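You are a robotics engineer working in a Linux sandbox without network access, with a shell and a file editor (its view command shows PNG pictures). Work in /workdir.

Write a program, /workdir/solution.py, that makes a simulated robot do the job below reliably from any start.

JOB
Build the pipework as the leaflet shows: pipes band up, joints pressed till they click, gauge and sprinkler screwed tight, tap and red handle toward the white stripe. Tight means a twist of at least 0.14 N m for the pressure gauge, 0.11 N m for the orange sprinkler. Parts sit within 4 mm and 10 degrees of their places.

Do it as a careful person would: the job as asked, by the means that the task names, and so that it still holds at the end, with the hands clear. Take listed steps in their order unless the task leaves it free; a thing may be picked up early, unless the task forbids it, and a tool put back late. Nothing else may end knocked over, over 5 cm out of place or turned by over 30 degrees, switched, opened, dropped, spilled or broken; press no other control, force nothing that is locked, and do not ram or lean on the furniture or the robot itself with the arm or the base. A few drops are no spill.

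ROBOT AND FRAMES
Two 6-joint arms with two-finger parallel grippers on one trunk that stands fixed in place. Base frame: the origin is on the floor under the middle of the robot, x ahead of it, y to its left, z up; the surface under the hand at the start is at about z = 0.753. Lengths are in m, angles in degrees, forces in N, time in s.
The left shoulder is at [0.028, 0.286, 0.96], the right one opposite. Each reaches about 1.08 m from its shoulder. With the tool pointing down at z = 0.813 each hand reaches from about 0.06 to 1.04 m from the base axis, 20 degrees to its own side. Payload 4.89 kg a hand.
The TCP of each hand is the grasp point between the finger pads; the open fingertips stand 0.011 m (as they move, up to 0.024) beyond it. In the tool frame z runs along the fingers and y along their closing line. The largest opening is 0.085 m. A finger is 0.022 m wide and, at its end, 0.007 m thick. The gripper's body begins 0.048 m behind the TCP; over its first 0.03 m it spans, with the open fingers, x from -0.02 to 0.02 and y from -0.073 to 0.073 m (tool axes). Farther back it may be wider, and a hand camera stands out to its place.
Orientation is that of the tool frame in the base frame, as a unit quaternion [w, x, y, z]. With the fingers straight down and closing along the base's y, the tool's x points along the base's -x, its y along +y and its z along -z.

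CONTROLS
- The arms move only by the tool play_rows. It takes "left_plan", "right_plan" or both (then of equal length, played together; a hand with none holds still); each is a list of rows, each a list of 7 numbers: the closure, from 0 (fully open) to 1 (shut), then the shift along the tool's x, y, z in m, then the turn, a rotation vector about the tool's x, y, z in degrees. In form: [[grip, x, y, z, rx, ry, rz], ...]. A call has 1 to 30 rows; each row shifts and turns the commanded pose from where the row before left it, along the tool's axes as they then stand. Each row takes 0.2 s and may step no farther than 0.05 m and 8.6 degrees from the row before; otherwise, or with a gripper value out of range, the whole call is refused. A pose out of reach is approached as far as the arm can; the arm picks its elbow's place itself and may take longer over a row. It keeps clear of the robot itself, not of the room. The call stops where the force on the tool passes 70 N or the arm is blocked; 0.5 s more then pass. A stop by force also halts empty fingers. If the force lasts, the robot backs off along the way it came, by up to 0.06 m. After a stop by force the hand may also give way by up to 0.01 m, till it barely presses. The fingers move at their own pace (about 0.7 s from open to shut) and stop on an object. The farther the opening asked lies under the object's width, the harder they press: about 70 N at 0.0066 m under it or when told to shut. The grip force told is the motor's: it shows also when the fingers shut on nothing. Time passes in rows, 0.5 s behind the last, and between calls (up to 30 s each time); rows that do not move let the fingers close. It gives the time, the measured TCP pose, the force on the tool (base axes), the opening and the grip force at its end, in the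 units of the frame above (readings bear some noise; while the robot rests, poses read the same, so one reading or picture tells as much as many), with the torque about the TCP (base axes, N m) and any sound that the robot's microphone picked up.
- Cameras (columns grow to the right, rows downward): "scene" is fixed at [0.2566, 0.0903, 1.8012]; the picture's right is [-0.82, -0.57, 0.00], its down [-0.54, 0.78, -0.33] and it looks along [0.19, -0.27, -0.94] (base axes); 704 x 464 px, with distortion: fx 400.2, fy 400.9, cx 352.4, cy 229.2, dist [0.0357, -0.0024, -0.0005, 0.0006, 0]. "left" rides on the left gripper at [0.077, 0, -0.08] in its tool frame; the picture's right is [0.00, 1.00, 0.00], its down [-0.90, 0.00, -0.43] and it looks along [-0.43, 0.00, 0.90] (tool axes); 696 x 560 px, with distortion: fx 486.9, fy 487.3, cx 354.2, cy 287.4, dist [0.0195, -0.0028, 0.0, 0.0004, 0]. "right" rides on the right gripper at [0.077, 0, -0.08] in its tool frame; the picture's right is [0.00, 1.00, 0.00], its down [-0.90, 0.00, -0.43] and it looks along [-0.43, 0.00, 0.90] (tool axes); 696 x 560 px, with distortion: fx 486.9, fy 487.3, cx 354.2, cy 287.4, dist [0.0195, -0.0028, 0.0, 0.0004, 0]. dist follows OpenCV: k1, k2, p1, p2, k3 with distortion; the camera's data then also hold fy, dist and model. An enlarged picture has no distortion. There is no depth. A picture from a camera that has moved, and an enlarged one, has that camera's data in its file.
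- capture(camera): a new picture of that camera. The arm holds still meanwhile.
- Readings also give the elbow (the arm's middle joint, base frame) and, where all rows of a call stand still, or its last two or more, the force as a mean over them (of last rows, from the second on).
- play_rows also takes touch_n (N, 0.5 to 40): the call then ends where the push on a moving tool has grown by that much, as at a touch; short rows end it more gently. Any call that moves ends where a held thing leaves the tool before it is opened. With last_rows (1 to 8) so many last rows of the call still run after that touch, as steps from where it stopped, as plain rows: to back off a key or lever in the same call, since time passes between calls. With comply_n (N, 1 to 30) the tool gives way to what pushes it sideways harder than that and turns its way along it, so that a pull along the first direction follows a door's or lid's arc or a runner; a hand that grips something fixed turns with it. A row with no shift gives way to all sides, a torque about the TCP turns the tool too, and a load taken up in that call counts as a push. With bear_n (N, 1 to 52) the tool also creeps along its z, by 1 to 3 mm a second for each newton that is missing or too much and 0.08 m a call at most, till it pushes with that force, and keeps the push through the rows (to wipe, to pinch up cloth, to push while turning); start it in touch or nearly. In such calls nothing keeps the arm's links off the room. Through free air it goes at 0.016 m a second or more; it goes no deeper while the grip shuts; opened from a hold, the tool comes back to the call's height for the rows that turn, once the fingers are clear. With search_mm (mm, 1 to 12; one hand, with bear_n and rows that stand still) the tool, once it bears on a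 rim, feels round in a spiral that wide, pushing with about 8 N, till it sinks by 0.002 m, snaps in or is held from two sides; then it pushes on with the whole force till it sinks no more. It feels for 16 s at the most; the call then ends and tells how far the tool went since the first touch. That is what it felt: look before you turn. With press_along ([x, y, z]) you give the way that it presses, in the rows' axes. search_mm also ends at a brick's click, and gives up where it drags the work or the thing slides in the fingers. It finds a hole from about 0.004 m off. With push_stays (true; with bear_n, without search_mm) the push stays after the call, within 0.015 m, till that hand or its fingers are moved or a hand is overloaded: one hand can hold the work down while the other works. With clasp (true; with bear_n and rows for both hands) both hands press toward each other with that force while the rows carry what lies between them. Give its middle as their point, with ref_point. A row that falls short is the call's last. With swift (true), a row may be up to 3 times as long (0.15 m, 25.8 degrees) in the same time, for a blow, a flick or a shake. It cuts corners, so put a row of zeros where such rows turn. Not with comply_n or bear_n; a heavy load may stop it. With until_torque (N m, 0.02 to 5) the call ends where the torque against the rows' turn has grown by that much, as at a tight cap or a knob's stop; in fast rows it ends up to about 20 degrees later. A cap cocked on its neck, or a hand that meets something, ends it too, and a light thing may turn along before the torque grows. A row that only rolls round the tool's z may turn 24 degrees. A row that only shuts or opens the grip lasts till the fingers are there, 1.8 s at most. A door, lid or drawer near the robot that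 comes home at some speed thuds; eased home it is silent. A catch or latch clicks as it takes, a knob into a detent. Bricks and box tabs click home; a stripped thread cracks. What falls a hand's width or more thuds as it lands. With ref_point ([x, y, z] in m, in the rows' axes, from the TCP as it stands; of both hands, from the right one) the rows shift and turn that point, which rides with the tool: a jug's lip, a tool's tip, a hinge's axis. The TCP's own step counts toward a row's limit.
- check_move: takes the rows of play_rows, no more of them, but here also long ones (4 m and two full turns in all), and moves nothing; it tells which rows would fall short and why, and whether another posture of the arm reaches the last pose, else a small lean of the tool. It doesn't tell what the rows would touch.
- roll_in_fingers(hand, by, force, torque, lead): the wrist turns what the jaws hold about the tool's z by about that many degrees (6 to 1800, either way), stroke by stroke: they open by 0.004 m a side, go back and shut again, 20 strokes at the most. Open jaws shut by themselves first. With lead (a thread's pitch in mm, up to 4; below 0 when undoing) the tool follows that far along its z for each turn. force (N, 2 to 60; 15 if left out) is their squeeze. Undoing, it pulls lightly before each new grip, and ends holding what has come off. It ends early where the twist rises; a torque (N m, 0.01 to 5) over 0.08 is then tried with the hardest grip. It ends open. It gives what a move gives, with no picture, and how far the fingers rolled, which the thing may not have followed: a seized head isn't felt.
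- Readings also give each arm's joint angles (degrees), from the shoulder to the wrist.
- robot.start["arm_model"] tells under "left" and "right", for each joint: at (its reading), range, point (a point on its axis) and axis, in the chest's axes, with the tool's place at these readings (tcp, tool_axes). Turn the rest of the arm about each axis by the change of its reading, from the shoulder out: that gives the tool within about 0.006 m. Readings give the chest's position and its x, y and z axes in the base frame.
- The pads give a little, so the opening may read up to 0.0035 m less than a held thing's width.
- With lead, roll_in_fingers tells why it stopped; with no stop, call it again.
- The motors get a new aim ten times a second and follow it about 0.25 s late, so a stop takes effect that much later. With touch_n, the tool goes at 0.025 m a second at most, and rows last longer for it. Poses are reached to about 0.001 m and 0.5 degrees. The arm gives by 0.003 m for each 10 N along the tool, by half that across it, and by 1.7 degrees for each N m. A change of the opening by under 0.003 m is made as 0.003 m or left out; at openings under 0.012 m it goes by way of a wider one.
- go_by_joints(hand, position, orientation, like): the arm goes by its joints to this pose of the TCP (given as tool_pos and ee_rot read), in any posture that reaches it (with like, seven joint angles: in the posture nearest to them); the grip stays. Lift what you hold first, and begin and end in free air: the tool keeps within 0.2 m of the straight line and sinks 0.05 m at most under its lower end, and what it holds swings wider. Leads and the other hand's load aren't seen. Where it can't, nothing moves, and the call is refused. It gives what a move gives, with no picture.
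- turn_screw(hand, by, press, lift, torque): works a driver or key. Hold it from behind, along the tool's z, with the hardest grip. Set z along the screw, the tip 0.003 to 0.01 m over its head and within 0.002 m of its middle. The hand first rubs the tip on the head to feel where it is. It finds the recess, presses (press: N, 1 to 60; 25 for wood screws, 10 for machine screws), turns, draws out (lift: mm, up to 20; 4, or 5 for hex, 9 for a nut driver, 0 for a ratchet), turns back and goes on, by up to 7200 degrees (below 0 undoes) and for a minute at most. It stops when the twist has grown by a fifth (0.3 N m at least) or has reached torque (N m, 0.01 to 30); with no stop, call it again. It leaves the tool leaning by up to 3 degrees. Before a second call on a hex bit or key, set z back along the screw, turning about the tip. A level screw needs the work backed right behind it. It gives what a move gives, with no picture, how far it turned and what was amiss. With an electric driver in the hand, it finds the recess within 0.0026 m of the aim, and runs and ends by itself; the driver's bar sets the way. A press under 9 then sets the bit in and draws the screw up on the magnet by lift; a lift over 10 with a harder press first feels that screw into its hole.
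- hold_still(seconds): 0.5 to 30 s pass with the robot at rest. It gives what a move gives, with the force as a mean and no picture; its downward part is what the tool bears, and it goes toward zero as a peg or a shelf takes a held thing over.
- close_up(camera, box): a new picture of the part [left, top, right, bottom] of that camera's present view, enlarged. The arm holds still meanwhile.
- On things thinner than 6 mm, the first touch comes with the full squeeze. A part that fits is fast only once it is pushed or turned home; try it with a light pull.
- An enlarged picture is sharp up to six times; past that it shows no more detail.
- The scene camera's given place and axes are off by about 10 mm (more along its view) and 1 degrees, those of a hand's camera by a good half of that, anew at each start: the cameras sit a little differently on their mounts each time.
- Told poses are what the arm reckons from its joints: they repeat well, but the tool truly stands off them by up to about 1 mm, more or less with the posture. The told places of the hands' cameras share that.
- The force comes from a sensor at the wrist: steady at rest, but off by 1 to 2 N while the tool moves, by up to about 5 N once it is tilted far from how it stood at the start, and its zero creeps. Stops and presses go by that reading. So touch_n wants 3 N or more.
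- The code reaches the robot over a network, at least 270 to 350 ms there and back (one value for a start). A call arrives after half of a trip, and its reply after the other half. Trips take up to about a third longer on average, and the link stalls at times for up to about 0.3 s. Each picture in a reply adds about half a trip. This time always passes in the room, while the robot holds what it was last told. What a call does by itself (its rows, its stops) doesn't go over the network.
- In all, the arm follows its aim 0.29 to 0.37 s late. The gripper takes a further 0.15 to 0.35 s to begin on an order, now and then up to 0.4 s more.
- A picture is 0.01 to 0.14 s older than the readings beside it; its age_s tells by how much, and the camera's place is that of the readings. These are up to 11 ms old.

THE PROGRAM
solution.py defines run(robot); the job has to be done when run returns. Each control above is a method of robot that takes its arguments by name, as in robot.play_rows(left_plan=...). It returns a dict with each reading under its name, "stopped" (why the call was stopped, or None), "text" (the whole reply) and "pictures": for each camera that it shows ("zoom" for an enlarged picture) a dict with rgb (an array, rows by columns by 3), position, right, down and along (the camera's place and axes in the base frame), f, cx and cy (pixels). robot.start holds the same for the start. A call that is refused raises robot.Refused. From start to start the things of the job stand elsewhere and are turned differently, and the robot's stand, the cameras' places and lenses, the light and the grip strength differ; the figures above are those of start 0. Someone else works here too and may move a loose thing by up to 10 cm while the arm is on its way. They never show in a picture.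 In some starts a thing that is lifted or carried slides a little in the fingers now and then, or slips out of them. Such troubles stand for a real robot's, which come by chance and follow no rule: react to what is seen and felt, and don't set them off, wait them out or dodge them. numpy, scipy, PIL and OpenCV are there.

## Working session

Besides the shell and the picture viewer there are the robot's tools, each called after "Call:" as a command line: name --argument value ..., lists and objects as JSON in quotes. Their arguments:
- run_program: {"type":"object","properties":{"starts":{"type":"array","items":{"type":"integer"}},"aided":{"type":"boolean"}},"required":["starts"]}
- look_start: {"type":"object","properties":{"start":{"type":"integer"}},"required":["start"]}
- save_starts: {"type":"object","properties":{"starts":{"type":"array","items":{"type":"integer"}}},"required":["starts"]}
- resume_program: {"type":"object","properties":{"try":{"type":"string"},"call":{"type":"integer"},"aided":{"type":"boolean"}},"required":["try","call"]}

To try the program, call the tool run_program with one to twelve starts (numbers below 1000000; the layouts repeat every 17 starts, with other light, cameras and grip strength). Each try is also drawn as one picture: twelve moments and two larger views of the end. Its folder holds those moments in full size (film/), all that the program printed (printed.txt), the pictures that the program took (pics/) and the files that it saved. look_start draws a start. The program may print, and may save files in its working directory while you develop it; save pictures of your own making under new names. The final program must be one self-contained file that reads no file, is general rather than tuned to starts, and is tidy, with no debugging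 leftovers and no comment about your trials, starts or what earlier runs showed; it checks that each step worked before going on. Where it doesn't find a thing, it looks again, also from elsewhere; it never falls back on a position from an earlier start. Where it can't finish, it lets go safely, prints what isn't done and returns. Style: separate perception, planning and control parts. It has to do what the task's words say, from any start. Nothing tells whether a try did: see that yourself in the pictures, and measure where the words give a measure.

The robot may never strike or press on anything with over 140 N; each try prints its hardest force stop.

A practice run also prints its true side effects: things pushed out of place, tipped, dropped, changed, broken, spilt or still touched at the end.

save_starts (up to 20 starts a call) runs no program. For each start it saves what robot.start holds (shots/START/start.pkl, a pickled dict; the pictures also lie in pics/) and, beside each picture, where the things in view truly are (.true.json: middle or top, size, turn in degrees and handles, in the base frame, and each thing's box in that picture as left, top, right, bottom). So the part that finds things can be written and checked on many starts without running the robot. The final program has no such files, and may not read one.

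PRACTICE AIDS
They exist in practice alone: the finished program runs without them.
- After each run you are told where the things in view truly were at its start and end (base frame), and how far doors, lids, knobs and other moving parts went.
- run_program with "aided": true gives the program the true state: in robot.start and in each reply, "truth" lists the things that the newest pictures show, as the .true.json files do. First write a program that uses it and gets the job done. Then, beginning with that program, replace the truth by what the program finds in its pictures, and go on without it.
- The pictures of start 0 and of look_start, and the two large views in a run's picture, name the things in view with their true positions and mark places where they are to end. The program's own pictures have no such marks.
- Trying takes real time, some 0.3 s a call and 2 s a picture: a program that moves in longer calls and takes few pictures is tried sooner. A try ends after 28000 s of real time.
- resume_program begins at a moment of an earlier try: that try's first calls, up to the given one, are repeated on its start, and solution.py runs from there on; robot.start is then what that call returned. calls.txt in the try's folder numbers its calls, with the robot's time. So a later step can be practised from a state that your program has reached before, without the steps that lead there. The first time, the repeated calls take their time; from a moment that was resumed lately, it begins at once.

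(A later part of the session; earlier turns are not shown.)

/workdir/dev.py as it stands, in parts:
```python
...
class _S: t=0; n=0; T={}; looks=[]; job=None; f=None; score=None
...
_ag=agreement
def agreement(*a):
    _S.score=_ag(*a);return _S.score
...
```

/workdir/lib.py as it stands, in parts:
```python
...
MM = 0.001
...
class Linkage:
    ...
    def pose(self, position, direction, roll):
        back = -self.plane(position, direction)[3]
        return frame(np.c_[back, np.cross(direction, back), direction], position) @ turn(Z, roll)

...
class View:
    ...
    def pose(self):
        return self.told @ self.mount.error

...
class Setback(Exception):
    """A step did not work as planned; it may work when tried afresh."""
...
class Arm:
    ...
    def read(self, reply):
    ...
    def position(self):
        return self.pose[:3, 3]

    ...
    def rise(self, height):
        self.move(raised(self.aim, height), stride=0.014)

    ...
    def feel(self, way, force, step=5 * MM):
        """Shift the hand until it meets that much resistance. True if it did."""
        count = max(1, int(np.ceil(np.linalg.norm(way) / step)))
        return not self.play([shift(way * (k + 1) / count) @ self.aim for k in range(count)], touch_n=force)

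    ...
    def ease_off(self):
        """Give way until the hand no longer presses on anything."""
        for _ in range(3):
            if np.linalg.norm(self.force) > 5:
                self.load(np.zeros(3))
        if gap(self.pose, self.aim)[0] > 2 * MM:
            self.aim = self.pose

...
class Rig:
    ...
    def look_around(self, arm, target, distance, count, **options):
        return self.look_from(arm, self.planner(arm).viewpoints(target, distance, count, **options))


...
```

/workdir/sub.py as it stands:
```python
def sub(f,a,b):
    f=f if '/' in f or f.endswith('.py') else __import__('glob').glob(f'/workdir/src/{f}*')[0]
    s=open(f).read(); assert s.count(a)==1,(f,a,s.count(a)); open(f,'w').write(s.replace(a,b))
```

```bash
cd /workdir && ls && wc -l src/*
```

```text
base.py
build.py
cal.pkl
cal6r.pkl
col.pkl
data.py
dev.py
exp.py
gt.pkl
ih.py
lg
lib.py
lk.py
meas.py
mont.py
pics
q1.py
r1.py
r2.py
r3.py
r4.py
r5.py
r6.py
r7.py
r8.py
r9.py
refine.py
runs
shots
smoke.py
solution.py
src
start0
sub.py
t1.py
t2.py
t3.py
t4.py
t5.py
t6.py
t7.py
t8.py
tools_show.py
tw
v
   293 src/10_geometry.py
   136 src/20_parts.py
   117 src/25_body.py
   193 src/30_vision.py
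   211 src/35_search.py
   184 src/40_world.py
   381 src/50_planning.py
   212 src/60_arm.py
    98 src/65_scout.py
   275 src/70_job.py
  2100 total
```

```bash
cd /workdir && cat src/70_job.py
```

```text
# ======================================================================================
# Control: handling the parts
# ======================================================================================

TWIST_MARGIN = 1.6


class Fitter:
    """The skills: picking a part up, putting it down, and joining it to its base."""

    def __init__(self, rig):
        self.rig, self.world = rig, rig.world

    def approach(self, arm, name, relative, opening, stiffness=RESTING):
        """Bring the open hand down around a part, to a pose given in the part's frame."""
        before = self.world[name]
        pose = plumb(before) @ relative
        fingertips = apply(pose, hand_hull(round(opening / MM)))[:, 2].min()
        height = max(before.points[:, 2].max() + 12 * MM - fingertips, 20 * MM)
        arm.want_opening(opening)
        self.rig.travel(arm, raised(pose, height))
        seen = self.world.confirm(name, [arm.look()], stiffness)
        if seen is False or np.linalg.norm(self.world[name].middle - before.middle) > 6 * MM:
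            raise Setback(f"the {name} is not where it was")
        pose = plumb(self.world[name]) @ relative
        arm.move(raised(pose, height - 6 * MM))
        arm.tare()
        if arm.feel(pose[:3, 3] - arm.aim[:3, 3], 6):
            raise Setback(f"the fingers met something on their way to the {name}")

    def pick(self, arm, grasp):
        name = grasp.part.name
        self.approach(arm, name, inverse(grasp.hold), grasp.opening)
        arm.set_opening(0)
        if not -4 * MM < arm.opening - grasp.width < 2.5 * MM:
            arm.set_opening(grasp.opening)
            raise Setback(f"the fingers did not close on the {name} as planned")
        arm.grasp = replace(grasp, hold=inverse(arm.pose) @ plumb(self.world[name]), width=arm.opening)
        self.world.forget(name)
        arm.rise(28 * MM)

    def drag(self, arm, part, pose, way):
        """Move a hemmed-in part into the open with the shut fingertips, from behind it or on its back."""
        arm.want_opening(0)
        self.rig.travel(arm, raised(pose, 30 * MM))
        arm.tare()
        if arm.feel(-30 * MM * Z, 3.5, step=1.5 * MM):
            arm.bear(5, -Z, [shift(share * DRAG * way) @ arm.aim for share in np.linspace(0, 1, 15)])
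        else:
            arm.feel(DRAG * way, 5, step=2.5 * MM)
        arm.ease_off()
        self.world.doubtful.add(part.name)
        arm.rise(20 * MM)

    def check_hold(self, arm):
        """See how the held part sits in the fingers, and give the view."""
        view = arm.look()
        view.load = []
        held = find_in_hand(arm.held, view)
        if held is not None:
            arm.grasp = replace(arm.grasp, hold=inverse(arm.pose) @ held.pose)
        view.load = [arm.held]
        return view

    def carry(self, arm, pose):
        """Bring the held part to a pose, even if it shifts in the fingers, and give a view from there."""
        for _ in range(3):
            self.rig.travel(arm, arm.grasp.tool(pose))
            view = self.check_hold(arm)
            distance, angle = gap(arm.pose, arm.grasp.tool(pose))
            if distance < 6 * MM and angle < 4:
                break
            if self.rig.planner(arm).clearance(arm.grasp.tool(raised(pose, -HOVER)), arm.grasp.width) == 0:
                raise Setback(f"the {arm.grasp.part.name} has shifted in the fingers")
        return view

    def set_down(self, arm, pose):
        self.carry(arm, raised(pose, HOVER))
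        arm.move(arm.grasp.tool(raised(pose, 6 * MM)), stride=0.01)
        arm.tare()
        arm.feel(-10 * MM * Z, 3.5, step=1.2 * MM)
        thing = arm.release()
        self.world.put(thing.at(shift(flat(thing.middle - thing.at(pose).middle)) @ pose))
        if angle_between(pose[:3, 2], Z) > 10:
            self.world.doubtful.add(thing.name)
        arm.rise(30 * MM)

    def put_on(self, arm, spin):
        """Start the held part on its base; press it home or give it its first quarter turn."""
        part, world = arm.grasp.part, self.world
        view = self.carry(arm, raised(world[part.base].pose @ part.rim @ spin, HOVER))
        base = world.sight_base(part, view)
        if base is None:
            raise Setback(f"the {part.base} is not where it was")
        rim = base.pose @ part.rim @ spin
        down = -rim[:3, 2]

        def depth():
            return (arm.held.pose[:3, 3] - rim[:3, 3]) @ down

        arm.move(arm.grasp.tool(raised(rim, 5 * MM)), stride=0.01)
        arm.tare()
        arm.clicked = False
        home = arm.grasp.tool(rim @ place(0, 0, -part.depth - 1))
        arm.feel(home[:3, 3] - arm.aim[:3, 3], 5 if part.twist else 10, step=3 * MM)
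        if depth() < 3 * MM:
            arm.ease_off()
            arm.bear(10 if part.twist else 20, down, [arm.aim] * 4, search_mm=4)
        if depth() < 2 * MM:
            raise Setback(f"the {part.name} did not find its way onto the {part.base}")
        if part.twist:
            arm.ease_off()
            foot = arm.held.pose[:3, 3]
            arm.bear(6, down, [turn_about(foot, down, angle) @ arm.aim for angle in range(8, 128, 8)])
        else:
            arm.press(down, part.depth * MM - depth())
        world.put(part.at(shift(min(depth(), part.depth * MM) * down) @ rim))
        arm.release()
        arm.rise(world[part.name].points[:, 2].max() + 35 * MM - arm.position[2])
        if arm.clicked and not part.twist:
            self.verify(arm, part)

    def push_home(self, arm, part):
        """Press a started part home with the fingertips on its top."""
        radii, heights = np.hypot(*part.shape.points[:, :2].T), part.shape.points[:, 2]
        top = heights[radii < 15 * MM].max()
        opening = 12 * MM if radii[np.abs(heights - top) < 0.5 * MM].min() > 11 * MM else 0.0
        seat = self.world.seat(part)
        home = self.rig.planner(arm, part.name).square_on(seat, top, opening)
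        if home is None:
            raise Setback(f"there is no room to press the {part.name}")
        arm.want_opening(opening)
        self.rig.travel(arm, raised(home, (part.depth + 6) * MM))
        arm.tare()
        arm.clicked = False
        arm.feel(-(part.depth + 8) * MM * Z, 10)
        arm.press(-seat[:3, 2], arm.position[2] - home[2, 3] + 2 * MM)
        proud = arm.position[2] - home[2, 3]
        arm.rise(15 * MM)
        arm.set_opening(FULL_OPENING)
        if not arm.clicked and proud > 1.5 * MM:
            raise Setback(f"the {part.name} does not go home")
        self.verify(arm, part)

    def tighten(self, arm, part):
        """Screw a started part down until it is tight."""
        opening = 2 * np.hypot(*part.shape.points[:, :2].T).max() + 10 * MM
        above = self.world.misfit(part, self.world[part.name])[1]
        pose = self.rig.planner(arm, part.name).square_on(self.world.seat(part), part.tip_height * MM, opening, STROKE)
        if pose is None:
            raise Setback(f"there is no room to turn the {part.name}")
        self.world.put(part.at(raised(self.world.seat(part), above)))
        self.approach(arm, part.name, inverse(self.world.seat(part)) @ pose, opening, SEATED)
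        arm.run_down()
        arm.tare()
        arm.set_opening(0)
        tight = arm.wring(TWIST_MARGIN * part.twist)
        arm.set_opening(opening)
        self.world.put(part.at(self.world.seat(part)))
        arm.rise(part.shape.height + (12 - part.tip_height) * MM)
        if not tight:
            raise Setback(f"the {part.name} is not tight yet")
        self.verify(arm, part)

    def verify(self, arm, part):
        """See that a joined part sits where the leaflet has it."""
        if not self.world.confirm(part.name, [arm.look()], SEATED):
            raise Setback(f"the {part.name} is not to be seen on the {part.base}")
        beside, above, angle = self.world.misfit(part, self.world[part.name])
        if max(beside, abs(above)) > 3 * MM or angle > 9:
            raise Setback(f"the {part.name} does not sit right")
        self.world.build(part)


# ======================================================================================
# Control: the job
# ======================================================================================


class Job:
    """Works through the leaflet, choosing each move from what is known at that moment."""

    def __init__(self, robot):
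        self.world = World()
        self.rig = Rig(robot, self.world)
        self.scout, self.fitter = Scout(self.rig), Fitter(self.rig)

    def do(self):
        self.scout.survey()
        for step in STEPS:
            for move in itertools.count():
                pending = [part for part in step if part not in self.world.built]
                if not pending:
                    break
                if move > 12 + 5 * len(step):
                    raise Hopeless(f"the {pending[0].name} could not be built in")
                try:
                    self.advance(pending)
                except Setback as setback:
                    print(f"Trying afresh: {setback}.")
                    self.recover()

    def advance(self, pending):
        """Make one move toward building in one of some parts."""
        world, rig = self.world, self.rig
        if rig.active.grasp:
            return self.deliver(rig.active)
        for part in pending:
            if part.name not in world:
                return self.scout.search(part)
            if world.is_started(part):
                return self.finish(part)
        for tactic, rank, part in itertools.product(
                (Planner.direct_grasp, Planner.staging_grasp, Planner.dragging), (0, 1), pending):
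            arm = rig.arms_by_nearness(world[part.name].middle)[rank]
            plan = tactic(rig.planner(arm, part.name), part)
            if plan and part.name in world.doubtful:
                return self.scout.examine(part, arm)
            if plan:
                return self.fitter.pick(arm, plan) if isinstance(plan, Grasp) else self.fitter.drag(arm, part, *plan)
        raise Setback(f"there is no way to take the {pending[0].name}")

    def deliver(self, arm):
        """Build in the held part, or else put it down so that it can be taken in a better way."""
        planner = self.rig.planner(arm)
        spin = planner.mounting(arm.grasp)
        if spin is not None:
            return self.fitter.put_on(arm, spin)
        pose = planner.staging(arm.grasp)
        if pose is None:
            raise Setback(f"there is no room to put down the {arm.grasp.part.name}")
        return self.fitter.set_down(arm, pose)

    def finish(self, part):
        arm = self.rig.active
        if not arm.linkage.reaches(self.world[part.name].middle + 3 * HOVER * Z):
            arm = self.rig.partner(arm)
        return self.fitter.tighten(arm, part) if part.twist else self.fitter.push_home(arm, part)

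    def recover(self):
        """Back off after a setback and see how things stand."""
        arm = self.rig.active
        for part in PARTS:
            if part.name not in self.world and not (arm.grasp and arm.grasp.part is part):
                self.world.last_seen[part.name] = arm.position
        with contextlib.suppress(Setback):
            arm.ease_off()
            arm.rise(30 * MM)
            self.scout.take_stock(arm.position, arm)

    def withdraw(self):
        """Put down what is still held, and take both hands away from the work."""
        arm = self.rig.active
        with contextlib.suppress(Setback):
            pose = self.rig.planner(arm).staging(arm.grasp) if arm.grasp else None
            if pose is not None:
                self.fitter.set_down(arm, pose)
        with contextlib.suppress(Setback):
            if arm.grasp:
                arm.feel((self.world.table - arm.position[2]) * Z, 4)
                arm.release()
        for arm in (arm, self.rig.partner(arm)):
            with contextlib.suppress(Setback):
                self.rig.park(arm)


def run(robot):
    job = Job(robot)
    try:
        job.do()
    except (Setback, Hopeless, robot.Refused) as reason:
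        print(f"Stopping: {reason}.")
    job.withdraw()
    missing = [part.name for part in PARTS if part not in job.world.built]
    print(f"Not built in: {', '.join(missing)}." if missing else "The pipework is built.")
```

```bash
cd /workdir && cat src/60_arm.py src/65_scout.py
```

```text
# ======================================================================================
# Control: the arms
# ======================================================================================

HARDEST_PRESS = 62


class Setback(Exception):
    """A step did not work as planned; it may work when tried afresh."""


class Hopeless(Exception):
    """The job cannot be finished."""


class Arm:
    """Moves one hand, and keeps its latest readings, the pose it was last told and what it holds."""

    GIVE = np.array([0.13, 0.13, 0.41]) * MM

    def __init__(self, robot, side):
        self.robot, self.side, self.mount = robot, side, Mount()
        self.linkage = Linkage(robot.start["arm_model"][side], np.array(robot.start["chest position"]))
        self.closure, self.grasp, self.clicked, self.zero = 0.0, None, False, np.zeros((2, 3))
        self.read(robot.start)
        self.aim = self.pose

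    def read(self, reply):
        side = self.side
        rotation = Rotation.from_quat(np.roll(reply[f"{side}_ee_rot"], -1)).as_matrix()
        self.pose = frame(rotation, reply[f"{side}_tool_pos"])
        self.opening = reply[f"{side}_width"]
        self.force, self.torque = np.array([reply[f"{side}_force"], reply[f"{side}_wrist_torque"]]) - self.zero
        self.stopped = reply["stopped"] or ""
        self.clicked |= bool(re.search("snap|click", str(reply.get("heard", ""))))

    @property
    def position(self):
        return self.pose[:3, 3]

    @property
    def held(self):
        return self.grasp.part.at(self.pose @ self.grasp.hold)

    @property
    def riders(self):
        """Points around the hand and what it holds, in the tool frame."""
        hand = hand_hull(round(max(self.opening, (1 - self.closure) * FULL_OPENING) / MM))
        return np.r_[hand, apply(self.grasp.hold, self.grasp.part.shape.hull)] if self.grasp else hand

    def play(self, poses, **options):
        """Send the hand through the poses, a row each. False if that was cut short."""
        for first in range(0, len(poses), 30):
            rows = []
            for pose in poses[first:first + 30]:
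                step = inverse(self.aim) @ pose
                rows.append([self.closure, *step[:3, 3].tolist(), *rotation_vector(step).tolist()])
                self.aim = pose
            self.read(self.robot.play_rows(**{f"{self.side}_plan": rows}, **options))
            if self.stopped:
                self.aim = self.pose
                break
        if self.grasp and ("left the tool" in self.stopped or self.opening < self.grasp.width / 2):
            name, self.grasp = self.grasp.part.name, None
            raise Setback(f"the {name} slipped out of the fingers")
        return not self.stopped

    def glide(self, start, end, stride):
        """Row poses from start to end that speed up and slow down gently."""
        swing_angle = angle_between(start[:3, 2], end[:3, 2])
        angle = abs(self.linkage.roll(end) - self.linkage.roll(start)) + swing_angle
        for count in itertools.count(max(1, int(angle / 30))):
            time = np.arange(1, count + 1) / count
            poses = self.linkage.between(start, end, time - 0.06 * np.sin(2 * np.pi * time))
            steps = np.array([gap(a, b) for a, b in zip([start] + poses, poses)])
            if (steps.max(0) <= (stride, 8.4)).all():
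                return poses

    def move(self, *targets, stride=0.048):
        """Go through free air by way of some poses, and take out what the arm lags at the end."""
        for _ in range(2):
            poses = [pose for start, end in zip((self.aim, *targets), targets)
                     for pose in self.glide(start, end, stride) + [end]]
            if not self.play(poses):
                raise Setback(f"the {self.side} hand was stopped: {self.stopped}")
            distance, angle = gap(self.pose, self.aim)
            if distance < 1.5 * MM and angle < 1:
                self.aim, = self.linkage.between(self.aim, self.pose, [0.4])
                return
            self.aim, targets = self.pose, targets[-1:]
        if distance > 8 * MM or angle > 3:
            raise Setback(f"the {self.side} hand fell short")

    def rise(self, height):
        self.move(raised(self.aim, height), stride=0.014)

    def tare(self):
        self.zero = self.zero + (self.force, self.torque)
        self.force, self.torque = np.zeros((2, 3))

    def feel(self, way, force, step=5 * MM):
        """Shift the hand until it meets that much resistance. True if it did."""
        count = max(1, int(np.ceil(np.linalg.norm(way) / step)))
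        return not self.play([shift(way * (k + 1) / count) @ self.aim for k in range(count)], touch_n=force)

    def bear(self, force, direction, poses, **options):
        """Push in a direction with a steady force through some rows."""
        self.play(poses, bear_n=force, press_along=(direction @ self.aim[:3, :3]).tolist(), **options)
        self.aim = self.pose

    def load(self, push):
        """Tension the arm, like a spring, so that the hand pushes with about that force."""
        give = self.GIVE * ((push + self.force) @ self.pose[:3, :3])
        self.play([self.aim @ shift(share * give) for share in (0.4, 0.8, 1, 1)])

    def ease_off(self):
        """Give way until the hand no longer presses on anything."""
        for _ in range(3):
            if np.linalg.norm(self.force) > 5:
                self.load(np.zeros(3))
        if gap(self.pose, self.aim)[0] > 2 * MM:
            self.aim = self.pose

    def press(self, direction, room):
        """Push harder and harder until a joint clicks, or until the hand has gone farther than it should."""
        start = self.position
        for _ in range(8):
            if self.clicked or (self.position - start) @ direction > room + 3 * MM:
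                break
            self.load(direction * np.clip(11 - self.force @ direction, 24, HARDEST_PRESS))
        self.ease_off()

    def want_opening(self, opening):
        self.closure = float(np.clip(1 - opening / FULL_OPENING, 0, 1))

    def set_opening(self, opening):
        self.want_opening(opening)
        self.play([self.aim] * 2)

    def release(self):
        """Let go of the held part, and give it as it then sits."""
        self.ease_off()
        thing, opening, self.grasp = self.held, self.grasp.opening, None
        self.set_opening(opening)
        return thing

    def run_down(self):
        """Spin what is between the fingers down its thread until it begins to bind, and turn back empty."""
        start = self.aim
        for _ in range(2):
            self.read(self.robot.roll_in_fingers(hand=self.side, by=1800, force=10, torque=0.06, lead=1.8))
            if self.stopped:
                break
        self.aim = self.pose
        self.want_opening(self.opening)
        self.move(frame(start[:3, :3], self.position))

    def wring(self, torque):
        """Turn what is gripped by small steps. True once it has clearly taken that torque."""
        twists = [0.0]
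        while len(twists) < 30 and (len(twists) < 6 or twists[-1] > 0.04):
            self.play([self.aim @ turn(Z, angle) for angle in (1, 2)])
            twists.append(-self.torque @ self.pose[:3, 2])
            if np.mean(twists[-2:]) > torque:
                return True
        return False

    def look(self):
        picture = self.robot.capture(camera=self.side)["pictures"][self.side]
        return View(picture, self.mount, self.pose, self.opening, [self.held] if self.grasp else [])


class Rig:
    """Both arms, moved along planned paths with the idle one out of the way."""

    def __init__(self, robot, world):
        self.world, self.left, self.right = world, Arm(robot, "left"), Arm(robot, "right")
        self.active = self.left

    def partner(self, arm):
        return self.right if arm is self.left else self.left

    def arms_by_nearness(self, point):
        return sorted((self.left, self.right), key=lambda arm: np.linalg.norm(arm.linkage.root - point))

    def planner(self, arm, without=None):
        return Planner(self.world, arm.linkage, self.partner(arm).linkage, arm.pose, without)

    def go(self, arm, goal):
        self.active = arm
        arm.move(*self.planner(arm).route(goal, arm.riders))

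    def park(self, arm):
        goal = parking(arm.linkage, self.world.bounds)
        if gap(arm.pose, goal)[0] > 0.015:
            self.go(arm, goal)

    def travel(self, arm, goal):
        self.park(self.partner(arm))
        self.go(arm, goal)

    def look_from(self, arm, poses):
        views = []
        for pose in poses:
            self.travel(arm, pose)
            if not arm.grasp and arm.closure > 0:
                arm.set_opening(FULL_OPENING)
            views.append(arm.look())
        return views

    def look_around(self, arm, target, distance, count, **options):
        return self.look_from(arm, self.planner(arm).viewpoints(target, distance, count, **options))
# ======================================================================================
# Control: looking for things
# ======================================================================================

# Points of the table that the left and the right hand look at first, and if need be next.
SURVEYS = [([(0.6, 0.4), (0.6, 0.15)], [(0.55, -0.25), (0.6, -0.05)]),
           ([(0.52, 0.48), (0.7, 0.25)], [(0.68, -0.22), (0.5, 0.0)])]


class Scout:
    """Carries the cameras to where they show what has to be known."""

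    def __init__(self, rig):
        self.rig, self.world = rig, rig.world

    def survey(self):
        """Find the header and the boards, calibrate both cameras on them, and find the parts."""
        for targets in SURVEYS:
            try:
                guesses = self.overview(targets)
                self.settle_in(self.rig.right, "fittings board", guesses)
                self.settle_in(self.rig.left, "pipe board", {**guesses, "header": [self.world["header"]]})
                return
            except Setback as setback:
                print(f"Looking again: {setback}.")
        raise Setback("the header and the boards were not found")

    def overview(self, targets):
        """Rough guesses of where each fixture is."""
        views, guesses = [], {}
        for arm, points in zip((self.rig.left, self.rig.right), targets):
            own = self.rig.look_from(arm, [looking_at(np.r_[point, TABLE_HEIGHT], 0.55, 0, 16) for point in points])
            arm.mount.balance(own)
            views += own
        self.world.things.clear()
        for name in FIXTURES:
            guesses[name] = self.world.guess_fixture(name, views)
            self.world.put(guesses[name][0])
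        self.world.set_bounds()
        return guesses

    def find_fixture(self, arm, guesses):
        """Check guesses of a fixture's place from above, and give the view that shows it."""
        for guess in guesses:
            for view in self.rig.look_around(arm, guess.middle, 0.42, 1, pitches=(CAMERA_PITCH, 10)):
                if self.world.find_fixture(guess, view):
                    return view
        raise Setback(f"the {guesses[0].name} was not found")

    def settle_in(self, arm, board, guesses):
        """Calibrate an arm's camera on the header and a board, and find that board's parts."""
        rig, world = self.rig, self.world
        views = [self.find_fixture(arm, guesses["header"])]
        views += rig.look_around(arm, world["header"].middle, 0.3, 3, pitches=(-5, 8))
        board_views = [self.find_fixture(arm, guesses[board])]
        centre = world[board].middle - 0.03 * X
        board_views += rig.look_around(arm, centre, 0.37, 2, pitches=(0, 10))
        for thing in calibrate([world["header"], world[board]], views + board_views):
            if best_of([thing], views + board_views)[0] < PLAUSIBLE:
                raise Setback(f"the views of the {thing.name} do not agree")
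            world.put(thing)
        if board == "fittings board":
            world.orient_board(board, board_views)
            world.set_bounds(board_views)
        world.last_seen.update({part.name: centre for part in PARTS if part.board == board})
        world.review(board_views, centre, 0.23)

    def take_stock(self, centre, arm, reach=0.2):
        """Look afresh at all that is around a place, and give the views."""
        centre = np.r_[centre[:2], self.world.table + 0.04]
        views = self.rig.look_around(arm, centre, 0.36, 3, pitches=(5, 15))
        for name in FIXTURES:
            fixture = self.world[name]
            if fixture.distance(centre[None])[0] < 0.07 and not self.world.follow_fixture(name, views):
                self.world.follow_fixture(name, self.rig.look_around(arm, fixture.middle, 0.42, 3, pitches=(15, 5)))
        self.world.review(views, centre, reach)
        return views

    def search(self, part):
        """Look for a missing part where it was last seen, and then all along the table."""
        world, last = self.world, self.world.last_seen[part.name]
        ends = world["pipe board"].middle, world["fittings board"].middle
        row = [ends[0] + share * (ends[1] - ends[0]) + ahead * X
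               for share in (-0.25, 0.25, 0.7, 1.15) for ahead in (-0.06, 0.14)]
        for centre in [last] + sorted(row, key=lambda point: np.linalg.norm(point - last)):
            views = self.take_stock(centre, self.rig.arms_by_nearness(centre)[0])
            if part.name in world or (views and world.find_loose(part, views, centre, 0.26)):
                return
        raise Hopeless(f"the {part.name} is nowhere to be seen")

    def examine(self, part, arm):
        """Make sure from close by how a loose part rests."""
        centre = self.world[part.name].middle
        views = self.rig.look_around(arm, centre, 0.21, 2, name=part.name)
        self.world.review(views, centre, 0.09)
        if part.name in self.world:
            self.world.find_loose(part, views, self.world[part.name].middle, 0.02)
        self.world.doubtful.discard(part.name)
```

```bash
cd /workdir && cat src/40_world.py && cat dev.py && cat build.py
```

```text
# ======================================================================================
# Perception: what is known of the things on the table
# ======================================================================================

TABLE_HEIGHT = 0.753
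PLAUSIBLE, CONVINCING = 0.2, 0.28
RESTING, SEATED = leeway(4, 0.05, 0.3, 8), leeway(0.3, 4, 0.3, 8)
SLIDING, ANCHORED = leeway(8, 0.001, 0.001, 8), leeway(1, 0.001, 0.001, 1)
PINCHED = np.diag(np.r_[np.array([0.03, 0.3, 1]) * MM, np.radians([0.1, 1.5, 3])] ** -2)


class World:
    """The things found so far, the parts that are built in, and planes that the arms stay behind."""

    def __init__(self):
        self.things, self.last_seen, self.doubtful, self.built = {}, {}, set(), []
        self.table, self.bounds = TABLE_HEIGHT, [(-0.53 * Y, -Y)]

    def __getitem__(self, name):
        return self.things[name]

    def __contains__(self, name):
        return name in self.things

    def put(self, thing):
        self.things[thing.name], self.last_seen[thing.name] = thing, thing.middle
        if thing.name == "header":
            self.table = thing.pose[2, 3]
            for part in self.built:
                self.put(part.at(self.seat(part)))

    def build(self, part):
        self.built.append(part)
        self.put(part.at(self.seat(part)))

    def forget(self, name):
        self.things.pop(name, None)

    def others(self, name=None):
        return [thing for thing in self.things.values() if thing.name != name]

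    def seat(self, part):
        return self[part.base].pose @ part.seat

    def misfit(self, part, thing):
        """How far a part is beside and above its seat, and by what angle it is off."""
        offset = inverse(self.seat(part)) @ thing.pose
        angle = angle_between(offset[:3, 2], Z) if part.shape.round else gap(offset, np.eye(4))[1]
        return np.hypot(*offset[:2, 3]), offset[2, 3], angle

    def is_started(self, part):
        """Whether a part already sits on its base, home or not."""
        beside, above, angle = self.misfit(part, self[part.name])
        return beside < 3.5 * MM and -3 * MM < above < part.depth * MM and angle < 8

    def free_holders(self, part):
        """The set places where a part could be: on its board, or on its base."""
        poses = [self[part.board].pose @ holder for holder in part.holders]
        if part.base in ("header", *(other.name for other in self.built)):
            poses += [raised(self.seat(part), above * MM) for above in (0, 3, 6)]
        feet = np.array([other.pose[:3, 3] for other in self.others(part.name)])
        return [pose for pose in poses if np.linalg.norm(feet - pose[:3, 3], axis=1).min() > 15 * MM]

    def resting_spots(self, part, centre, reach):
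        """Places around a centre where a part could rest."""
        table = grid(np.r_[centre[:2], self.table], reach, grain(part.shape))
        decks = [(self[name], table + height * Z) for name, height in DECKS.items()]
        spots = np.concatenate([table] + [level[deck.distance(level) < 4 * MM] for deck, level in decks])
        for other in self.others(part.name):
            spots = spots[other.distance(spots + 8 * MM * Z) > 0]
        return spots

    def guess_fixture(self, name, views):
        """The likeliest few places of a fixture in wide views of the table."""
        shape = FIXTURES[name]
        spots = grid(np.array([0.62, 0, self.table]), (0.3, 0.7), grain(shape))
        return scan(Thing(name, shape, np.eye(4)), spins(shape), spots, views, self.others(name), count=3)

    def find_fixture(self, guess, view):
        """Look for a fixture near a guess in one view from above."""
        spots = grid(np.r_[guess.pose[:2, 3], self.table], 0.13, grain(guess.shape))
        poses = [found.pose for found in scan(guess, spins(guess.shape), spots, [view], count=3)]
        score, best = best_of([sight(guess.at(pose), view) for pose in poses + [poses[0] @ turn(Z, 90)]], [view])
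        if score > CONVINCING:
            self.put(best)
        return score > CONVINCING

    def orient_board(self, name, views):
        """A board looks the same from both ends; the parts in its holders tell which way it lies."""
        def stocked(board):
            return sum(best_of([fit(part.at(board.pose @ holder), views, [board]) for holder in part.holders],
                               views, [board])[0] for part in PARTS if part.board == name)
        self.put(max((self[name].at(self[name].pose @ turn(Z, angle)) for angle in (0, 180)), key=stocked))

    def set_bounds(self, views=()):
        """Keep off the wall at the table's right edge, and off the leaflet and the wall at the back."""
        board = self["fittings board"].pose[:3, 3]
        right = unit(flat(board - self["pipe board"].pose[:3, 3]))
        clarity, *side = find_table_edge(views, board, right) if views else (0,)
        back = np.cross(Z, right)
        foot = board + back * max(0.19, ((self["header"].points - board) @ back).max() + 0.02)
        self.bounds = [side if clarity > 0.4 else (board + 0.29 * right, right),
                       (foot, unit(back - 0.466 * Z)), (foot + 0.18 * back, back)]

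    def confirm(self, name, views, stiffness=FREE):
        """Refit a known thing. True if the views bear it out, False if not, None if it is out of sight."""
        others = self.others(name)
        thing = fit(self[name], views, others, stiffness)
        score = agreement(thing, views, others, trust=0.45)
        if score is None:
            return None
        if score > PLAUSIBLE:
            self.put(thing)
        return score > PLAUSIBLE

    def follow_fixture(self, name, views):
        """Refit a fixture, and look around its place if it has been pushed or turned. False if that fails."""
        if self.confirm(name, views, SLIDING) is not False:
            return True
        fixture = self[name]
        turns = [rotation for rotation in spins(fixture.shape) if gap(rotation, fixture.pose)[1] < 50]
        guesses = scan(fixture, turns, grid(fixture.pose[:3, 3], 0.11, grain(fixture.shape)), views, count=5)
        score, best = best_of([fit(guess.at(raised(guess.pose, (fixture.middle - guess.middle)[2])),
                                   views, (), SLIDING, WIDE) for guess in guesses], views)
        if score > PLAUSIBLE:
            self.put(best)
        return score > PLAUSIBLE and self.confirm(name, views, SLIDING)

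    def sight_base(self, part, view):
        """What a held part goes on, as one view shows it; None if the pipework is not where it was."""
        if self.confirm("header", [view], ANCHORED) is False:
            return None
        base = self[part.base]
        seen = fit(base, [view], self.others(part.base), ANCHORED, FINE)
        return seen if gap(base.pose, seen.pose)[0] < 2 * MM else base

    def find_in_holders(self, part, views):
        others = self.others(part.name)
        score, best = best_of([fit(part.at(pose), views, others, RESTING) for pose in self.free_holders(part)],
                              views, others)
        if score > PLAUSIBLE:
            self.put(best)
        return score > PLAUSIBLE

    def find_loose(self, part, views, centre, reach):
        """Look for a part around a centre, however it rests. It counts only if two views show it."""
        others, spots = self.others(part.name), self.resting_spots(part, centre, reach)
        guesses = scan(part.at(np.eye(4)), resting_turns(part.shape), spots, views, others, count=6)
        guesses += [self[part.name]] if part.name in self else []
        fitted = [fit(guess, views, others) for guess in guesses]
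        score, best = best_of([thing for thing in fitted
                               if sum(len(view.outline(thing, others)) > 30 for view in views) > 1], views, others)
        self.forget(part.name)
        if score > CONVINCING:
            self.put(fit(best, views, others, FREE, FINE))
            self.doubtful.add(part.name)
        return score > CONVINCING

    def review(self, views, centre, reach):
        """Check the loose parts around a centre, and look for those that should be there but are not."""
        near = [part for part in PARTS if part not in self.built and part.name in self.last_seen
                and np.linalg.norm(flat(self.last_seen[part.name] - centre)) < reach]
        for part in near:
            if part.name in self and self.confirm(part.name, views) is False:
                self.forget(part.name)
        for part in [part for part in near if part.name not in self and not self.find_in_holders(part, views)]:
            self.find_loose(part, views, centre, reach)


def find_in_hand(expected, view):
    """Where a held part is, given where it was; None if the view does not show it there."""
    points, tip = apply(inverse(view.tool), expected.points), fingertip_reach(view.opening_mm * MM)
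    points = points[(np.abs(points[:, 0]) < 11 * MM) & (points[:, 2] < tip)]
    pads = apply(view.tool, points[np.abs(points[:, 1]) > np.abs(points[:, 1]).max() - 2 * MM].mean(0) * (1, 0, 1))
    at_pads = np.kron(np.eye(2), view.tool[:3, :3].T)
    at_pads[:3, 3:] = np.cross(pads - expected.middle, view.tool[:3, :3].T)
    stiffness, hinge = at_pads.T @ PINCHED @ at_pads, view.tool[:3, 1]
    slips = [shift(-drop * MM * Z) @ turn_about(pads, hinge, angle)
             for drop, angle in ((0, 0), (7, 0), (14, 0), (0, -12), (0, 12), (0, -28), (0, 28))]
    fitted = [fit(expected.at(slip @ expected.pose), [view], (), stiffness) for slip in slips]
    (first, _), (score, best) = best_of(fitted[:1], [view]), best_of(fitted, [view])
    if score < 0.7 * PLAUSIBLE:
        return None
    return fit(best if score > 1.15 * first else fitted[0], [view], (), stiffness, FINE)
# ---- development add-on: logging only
import pickle, sys, time, traceback
_run = run
_N={'red pipe':'red-banded pipe','blue pipe':'blue-banded pipe','green pipe':'green-banded pipe','black pipe':'black-banded pipe','yellow pipe':'yellow-banded pipe','riser':'thin riser pipe','valve':'white stop valve','tap':'elbow tap','gauge':'pressure gauge','cap':'pipe end cap','socket':'threaded socket','reducer':'white reducer','sprinkler':'orange sprinkler','header':'pipe header'}
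class _S: t=0; n=0; T={}; looks=[]; job=None; f=None; score=None
def _log(*a): print(f'{_S.n:3d} {_S.t:5.0f}',*a,file=_S.f,flush=True)
def _f(v,k=1,d=1): return '['+' '.join(f'{x*k:.{d}f}' for x in v)+']'
def _p6(E): return _f(np.r_[E[:3,3]/MM,rotation_vector(E)])
def _desc(t):
    s=f'{_f(t.middle,1e3)} t{angle_between(t.axis,Z):.0f}'
    q=_S.T.get(_N.get(t.name,t.name))
    if q: s+=f' err{_f(t.middle-q["centre"],1e3)} T{q["tilt"]}'
    return s
class _Robot:
    def __init__(s,r): s.r=r; s.start=r.start; s.Refused=r.Refused
    def __getattr__(s,name):
        def call(**k):
            try: r=getattr(s.r,name)(**k)
            except s.Refused as e: _log('REFUSED',name,e); raise
            _S.n+=1;_S.t=r.get('t',_S.t)
            if name=='capture':
                _S.T={t['name']:t for t in r.get('truth',[])};a=getattr(_S.job.rig,k['camera'])
                _S.looks.append(dict(n=_S.n,side=a.side,pic={x:y for x,y in r['pictures'][a.side].items() if x!='rgb'},tool=a.pose,w=a.opening,err=a.mount.error,hue=a.mount.table_hue,things={n:t.pose for n,t in _S.job.world.things.items()},built=[p.name for p in _S.job.world.built],bounds=_S.job.world.bounds,held=a.grasp and (a.grasp.part.name,a.grasp.hold),T=_S.T))
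                pickle.dump(_S.looks,open('looks.pkl','wb'))
                return r
            sd=k.get('hand') or ('left' if 'left_plan' in k else 'right');a=getattr(_S.job.rig,sd)
            o={x:y for x,y in k.items() if 'plan' not in x and x not in('press_along','hand')}
            _log('   .',sd[0],len(k.get(sd+'_plan',[])),o or '',_f(r[sd+'_tool_pos'],1e3),f'j6 {r[sd+"_joint angles"][6]:.0f} w{r[sd+"_width"]*1e3:.1f}','F',_f(np.array(r[sd+'_force'])-a.zero[0],1,0),'T',_f(r[sd+'_wrist_torque'],1,2),r['stopped'] or '',r.get('heard',''),'OUT OF REACH' if 'reach' in r['text'] else '', r['text'][:600].replace('\n',' | ') if name!='play_rows' else '')
            return r
        return call
def _wrap(cls,name,before=None,after=None):
    f=getattr(cls,name)
    def g(self,*a,**k):
        if before: _log(name,before(self,*a,**k))
        r=f(self,*a,**k)
        if after: _log(' ',name,after(r,self,*a,**k))
        return r
    setattr(cls,name,g)
_ag=agreement
def agreement(*a):
    _S.score=_ag(*a);return _S.score
_bo=best_of
def best_of(*a):
    r=_bo(*a);_S.score=r[0];return r
def _w(r,w,n): return f'{n} {r} {_S.score or 0:.2f} '+(_desc(w[n]) if n in w else '')
_wrap(World,'confirm',after=lambda r,w,n,*a,**k:_w(r,w,n))
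_wrap(World,'find_in_holders',after=lambda r,w,p,*a:_w(r,w,p.name))
_wrap(World,'find_loose',after=lambda r,w,p,*a:_w(r,w,p.name))
_wrap(World,'find_fixture',after=lambda r,w,g,*a:_w(r,w,g.name))
_wrap(World,'set_bounds',after=lambda r,w,*a:f'{_f(w.bounds[0][0],1e3,0)} {heading(w.bounds[0][1]):.0f} d{np.linalg.norm(w.bounds[0][0]-w["fittings board"].pose[:3,3]):.3f}')
_wrap(World,'sight_base',after=lambda r,w,p,*a:r and _p6(inverse(w[p.base].pose)@r.pose))
_wrap(World,'build',before=lambda w,p:f'{p.name} misfit {_f(np.array(w.misfit(p,w[p.name]))*[1e3,1e3,1])}')
_wrap(Scout,'settle_in',after=lambda r,s,a,*x:f'{a.side} mount {_p6(a.mount.error)} header {_desc(s.world["header"])} {heading(s.world["header"].pose[:3,0]):.1f}')
for _n in ('examine','search'): _wrap(Scout,_n,before=lambda s,p,*a:p.name)
_wrap(Scout,'take_stock',before=lambda s,c,*a:_f(c,1e3,0))
_wrap(Fitter,'pick',before=lambda s,a,g:f'{g.part.name} {a.side} merit {g.merit:.1f} slant {g.slant:.0f} w {g.width*1e3:.1f} open {g.opening*1e3:.0f}')
_wrap(Fitter,'set_down',before=lambda s,a,p:f'{a.grasp.part.name} {_f(p[:3,3],1e3)} t{angle_between(p[:3,2],Z):.0f}')
_wrap(Fitter,'put_on',before=lambda s,a,p:f'{a.grasp.part.name} home tcp z {a.grasp.tool(s.world.seat(a.grasp.part))[2,3]*1e3:.1f}')
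for _n in ('drag','tighten','push_home'): _wrap(Fitter,_n,before=lambda s,a,p,*x:f'{p.name} {a.side}')
_fih=find_in_hand
def find_in_hand(e,v):
    r=_fih(e,v);R=v.tool[:3,:3]
    _log('  in hand',e.name,f'{_S.score:.2f}',r and f'mid{_f((r.middle-e.middle)@R,1e3)} foot{_f((r.pose[:3,3]-e.pose[:3,3])@R,1e3)} rot{_f(rotation_vector(r.pose@inverse(e.pose))@R)} {_desc(r)}');return r
_wrap(Job,'recover',before=lambda j:'SETBACK '+str(sys.exc_info()[1]))
_init=Job.__init__
def _i(s,r): _S.job=s;_init(s,r)
Job.__init__=_i
def run(robot):
    _S.f=open('log.txt','w')
    try: _run(_Robot(robot))
    except Exception: _log(traceback.format_exc()); print('CRASH',traceback.format_exc()[-300:])
    _log('end cpu',time.process_time())
import glob,sys
s='\n\n'.join(open(f).read().rstrip('\n')+'\n' for f in sorted(glob.glob('/workdir/src/*.py')))
open('/workdir/lib.py','w').write(s)
if len(sys.argv)>1:
    extra=''.join('\n\n'+open(f).read() for f in sys.argv[1:] if f!='final')
    open('/workdir/solution.py','w').write(s+extra)
```

```bash
cd /workdir && export OMP_NUM_THREADS=1 && python3 - <<'E'
from sub import sub
s=open('dev.py').read()
s=s.replace("def agreement(*a):\n    _S.score=_ag(*a)","def agreement(*a,**k):\n    _S.score=_ag(*a,**k)")
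open('dev.py','w').write(s)
sub('65',"views = self.rig.look_around(arm, centre, 0.21, 2, name=part.name)","views = self.rig.look_around(arm, centre, 0.21, 3, name=part.name)")
sub('70',"""        if arm.feel(pose[:3, 3] - arm.aim[:3, 3], 6):
            raise Setback(f"the fingers met something on their way to the {name}")
""","""        if arm.feel(pose[:3, 3] - arm.aim[:3, 3], 6):
            if arm.position[2] - pose[2, 3] > 2.5 * MM:
                raise Setback(f"the fingers met something on their way to the {name}")
            arm.ease_off()
            arm.rise(1.5 * MM)
""")
E
python3 build.py dev.py && cat smoke.py && time python3 smoke.py
```

```text
# offline smoke test: kinematic robot, pictures replayed from a run (nearest tool pose). usage: smoke.py [run] [start] [maxcalls]
import sys,os,pickle,glob,numpy as np
from PIL import Image
sys.path.insert(0,'/workdir')
import solution as S
from scipy.spatial.transform import Rotation
run,st,N=(sys.argv[1:]+['015_start2','2','70'][len(sys.argv)-1:])
d='/workdir/runs/'+run;L=pickle.load(open(d+'/looks.pkl','rb'));F=sorted(f for f in glob.glob(d+'/pics/*.png') if '/000_' not in f)
class R:
    class Refused(Exception): pass
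    start=pickle.load(open(f'/workdir/shots/{st}/start.pkl','rb'));n=0
    def __init__(s): s.r=dict(s.start);s.used=set()
    def P(s,k): return S.frame(Rotation.from_quat(np.roll(s.r[k+'_ee_rot'],-1)).as_matrix(),s.r[k+'_tool_pos'])
    def play_rows(s,**k):
        s.n+=1
        if s.n>int(N): raise SystemExit('limit reached, no crash')
        sd='left' if 'left_plan' in k else 'right';P=s.P(sd);assert 0<len(k[sd+'_plan'])<=30
        for r in k[sd+'_plan']:
            assert np.linalg.norm(r[1:4])<=.05 and np.linalg.norm(r[4:])<=8.6
            P=P@S.frame(Rotation.from_rotvec(r[4:],degrees=True).as_matrix(),r[1:4])
        s.r.update({sd+'_tool_pos':P[:3,3],sd+'_ee_rot':np.roll(Rotation.from_matrix(P[:3,:3]).as_quat(),1),sd+'_width':max(.085*(1-r[0]),.0215),'heard':'snap' if 'bear_n' in k else ''})
        return s.r
    def capture(s,camera):
        P=s.P(camera);k=min((k for k,e in enumerate(L) if e['side']==camera),key=lambda k:np.dot(S.gap(P,L[k]['tool']),(1,.002))+abs(L[k]['w']-s.r[camera+'_width']))
        return {**s.r,'truth':list(L[k]['T'].values()),'pictures':{camera:{**L[k]['pic'],'rgb':np.array(Image.open(F[k]).convert('RGB'))}}}
os.makedirs('/tmp/smoke',exist_ok=True);os.chdir('/tmp/smoke');S.run(R())limit reached, no crash

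real	0m19.642s
user	0m19.579s
sys	0m0.184s
```

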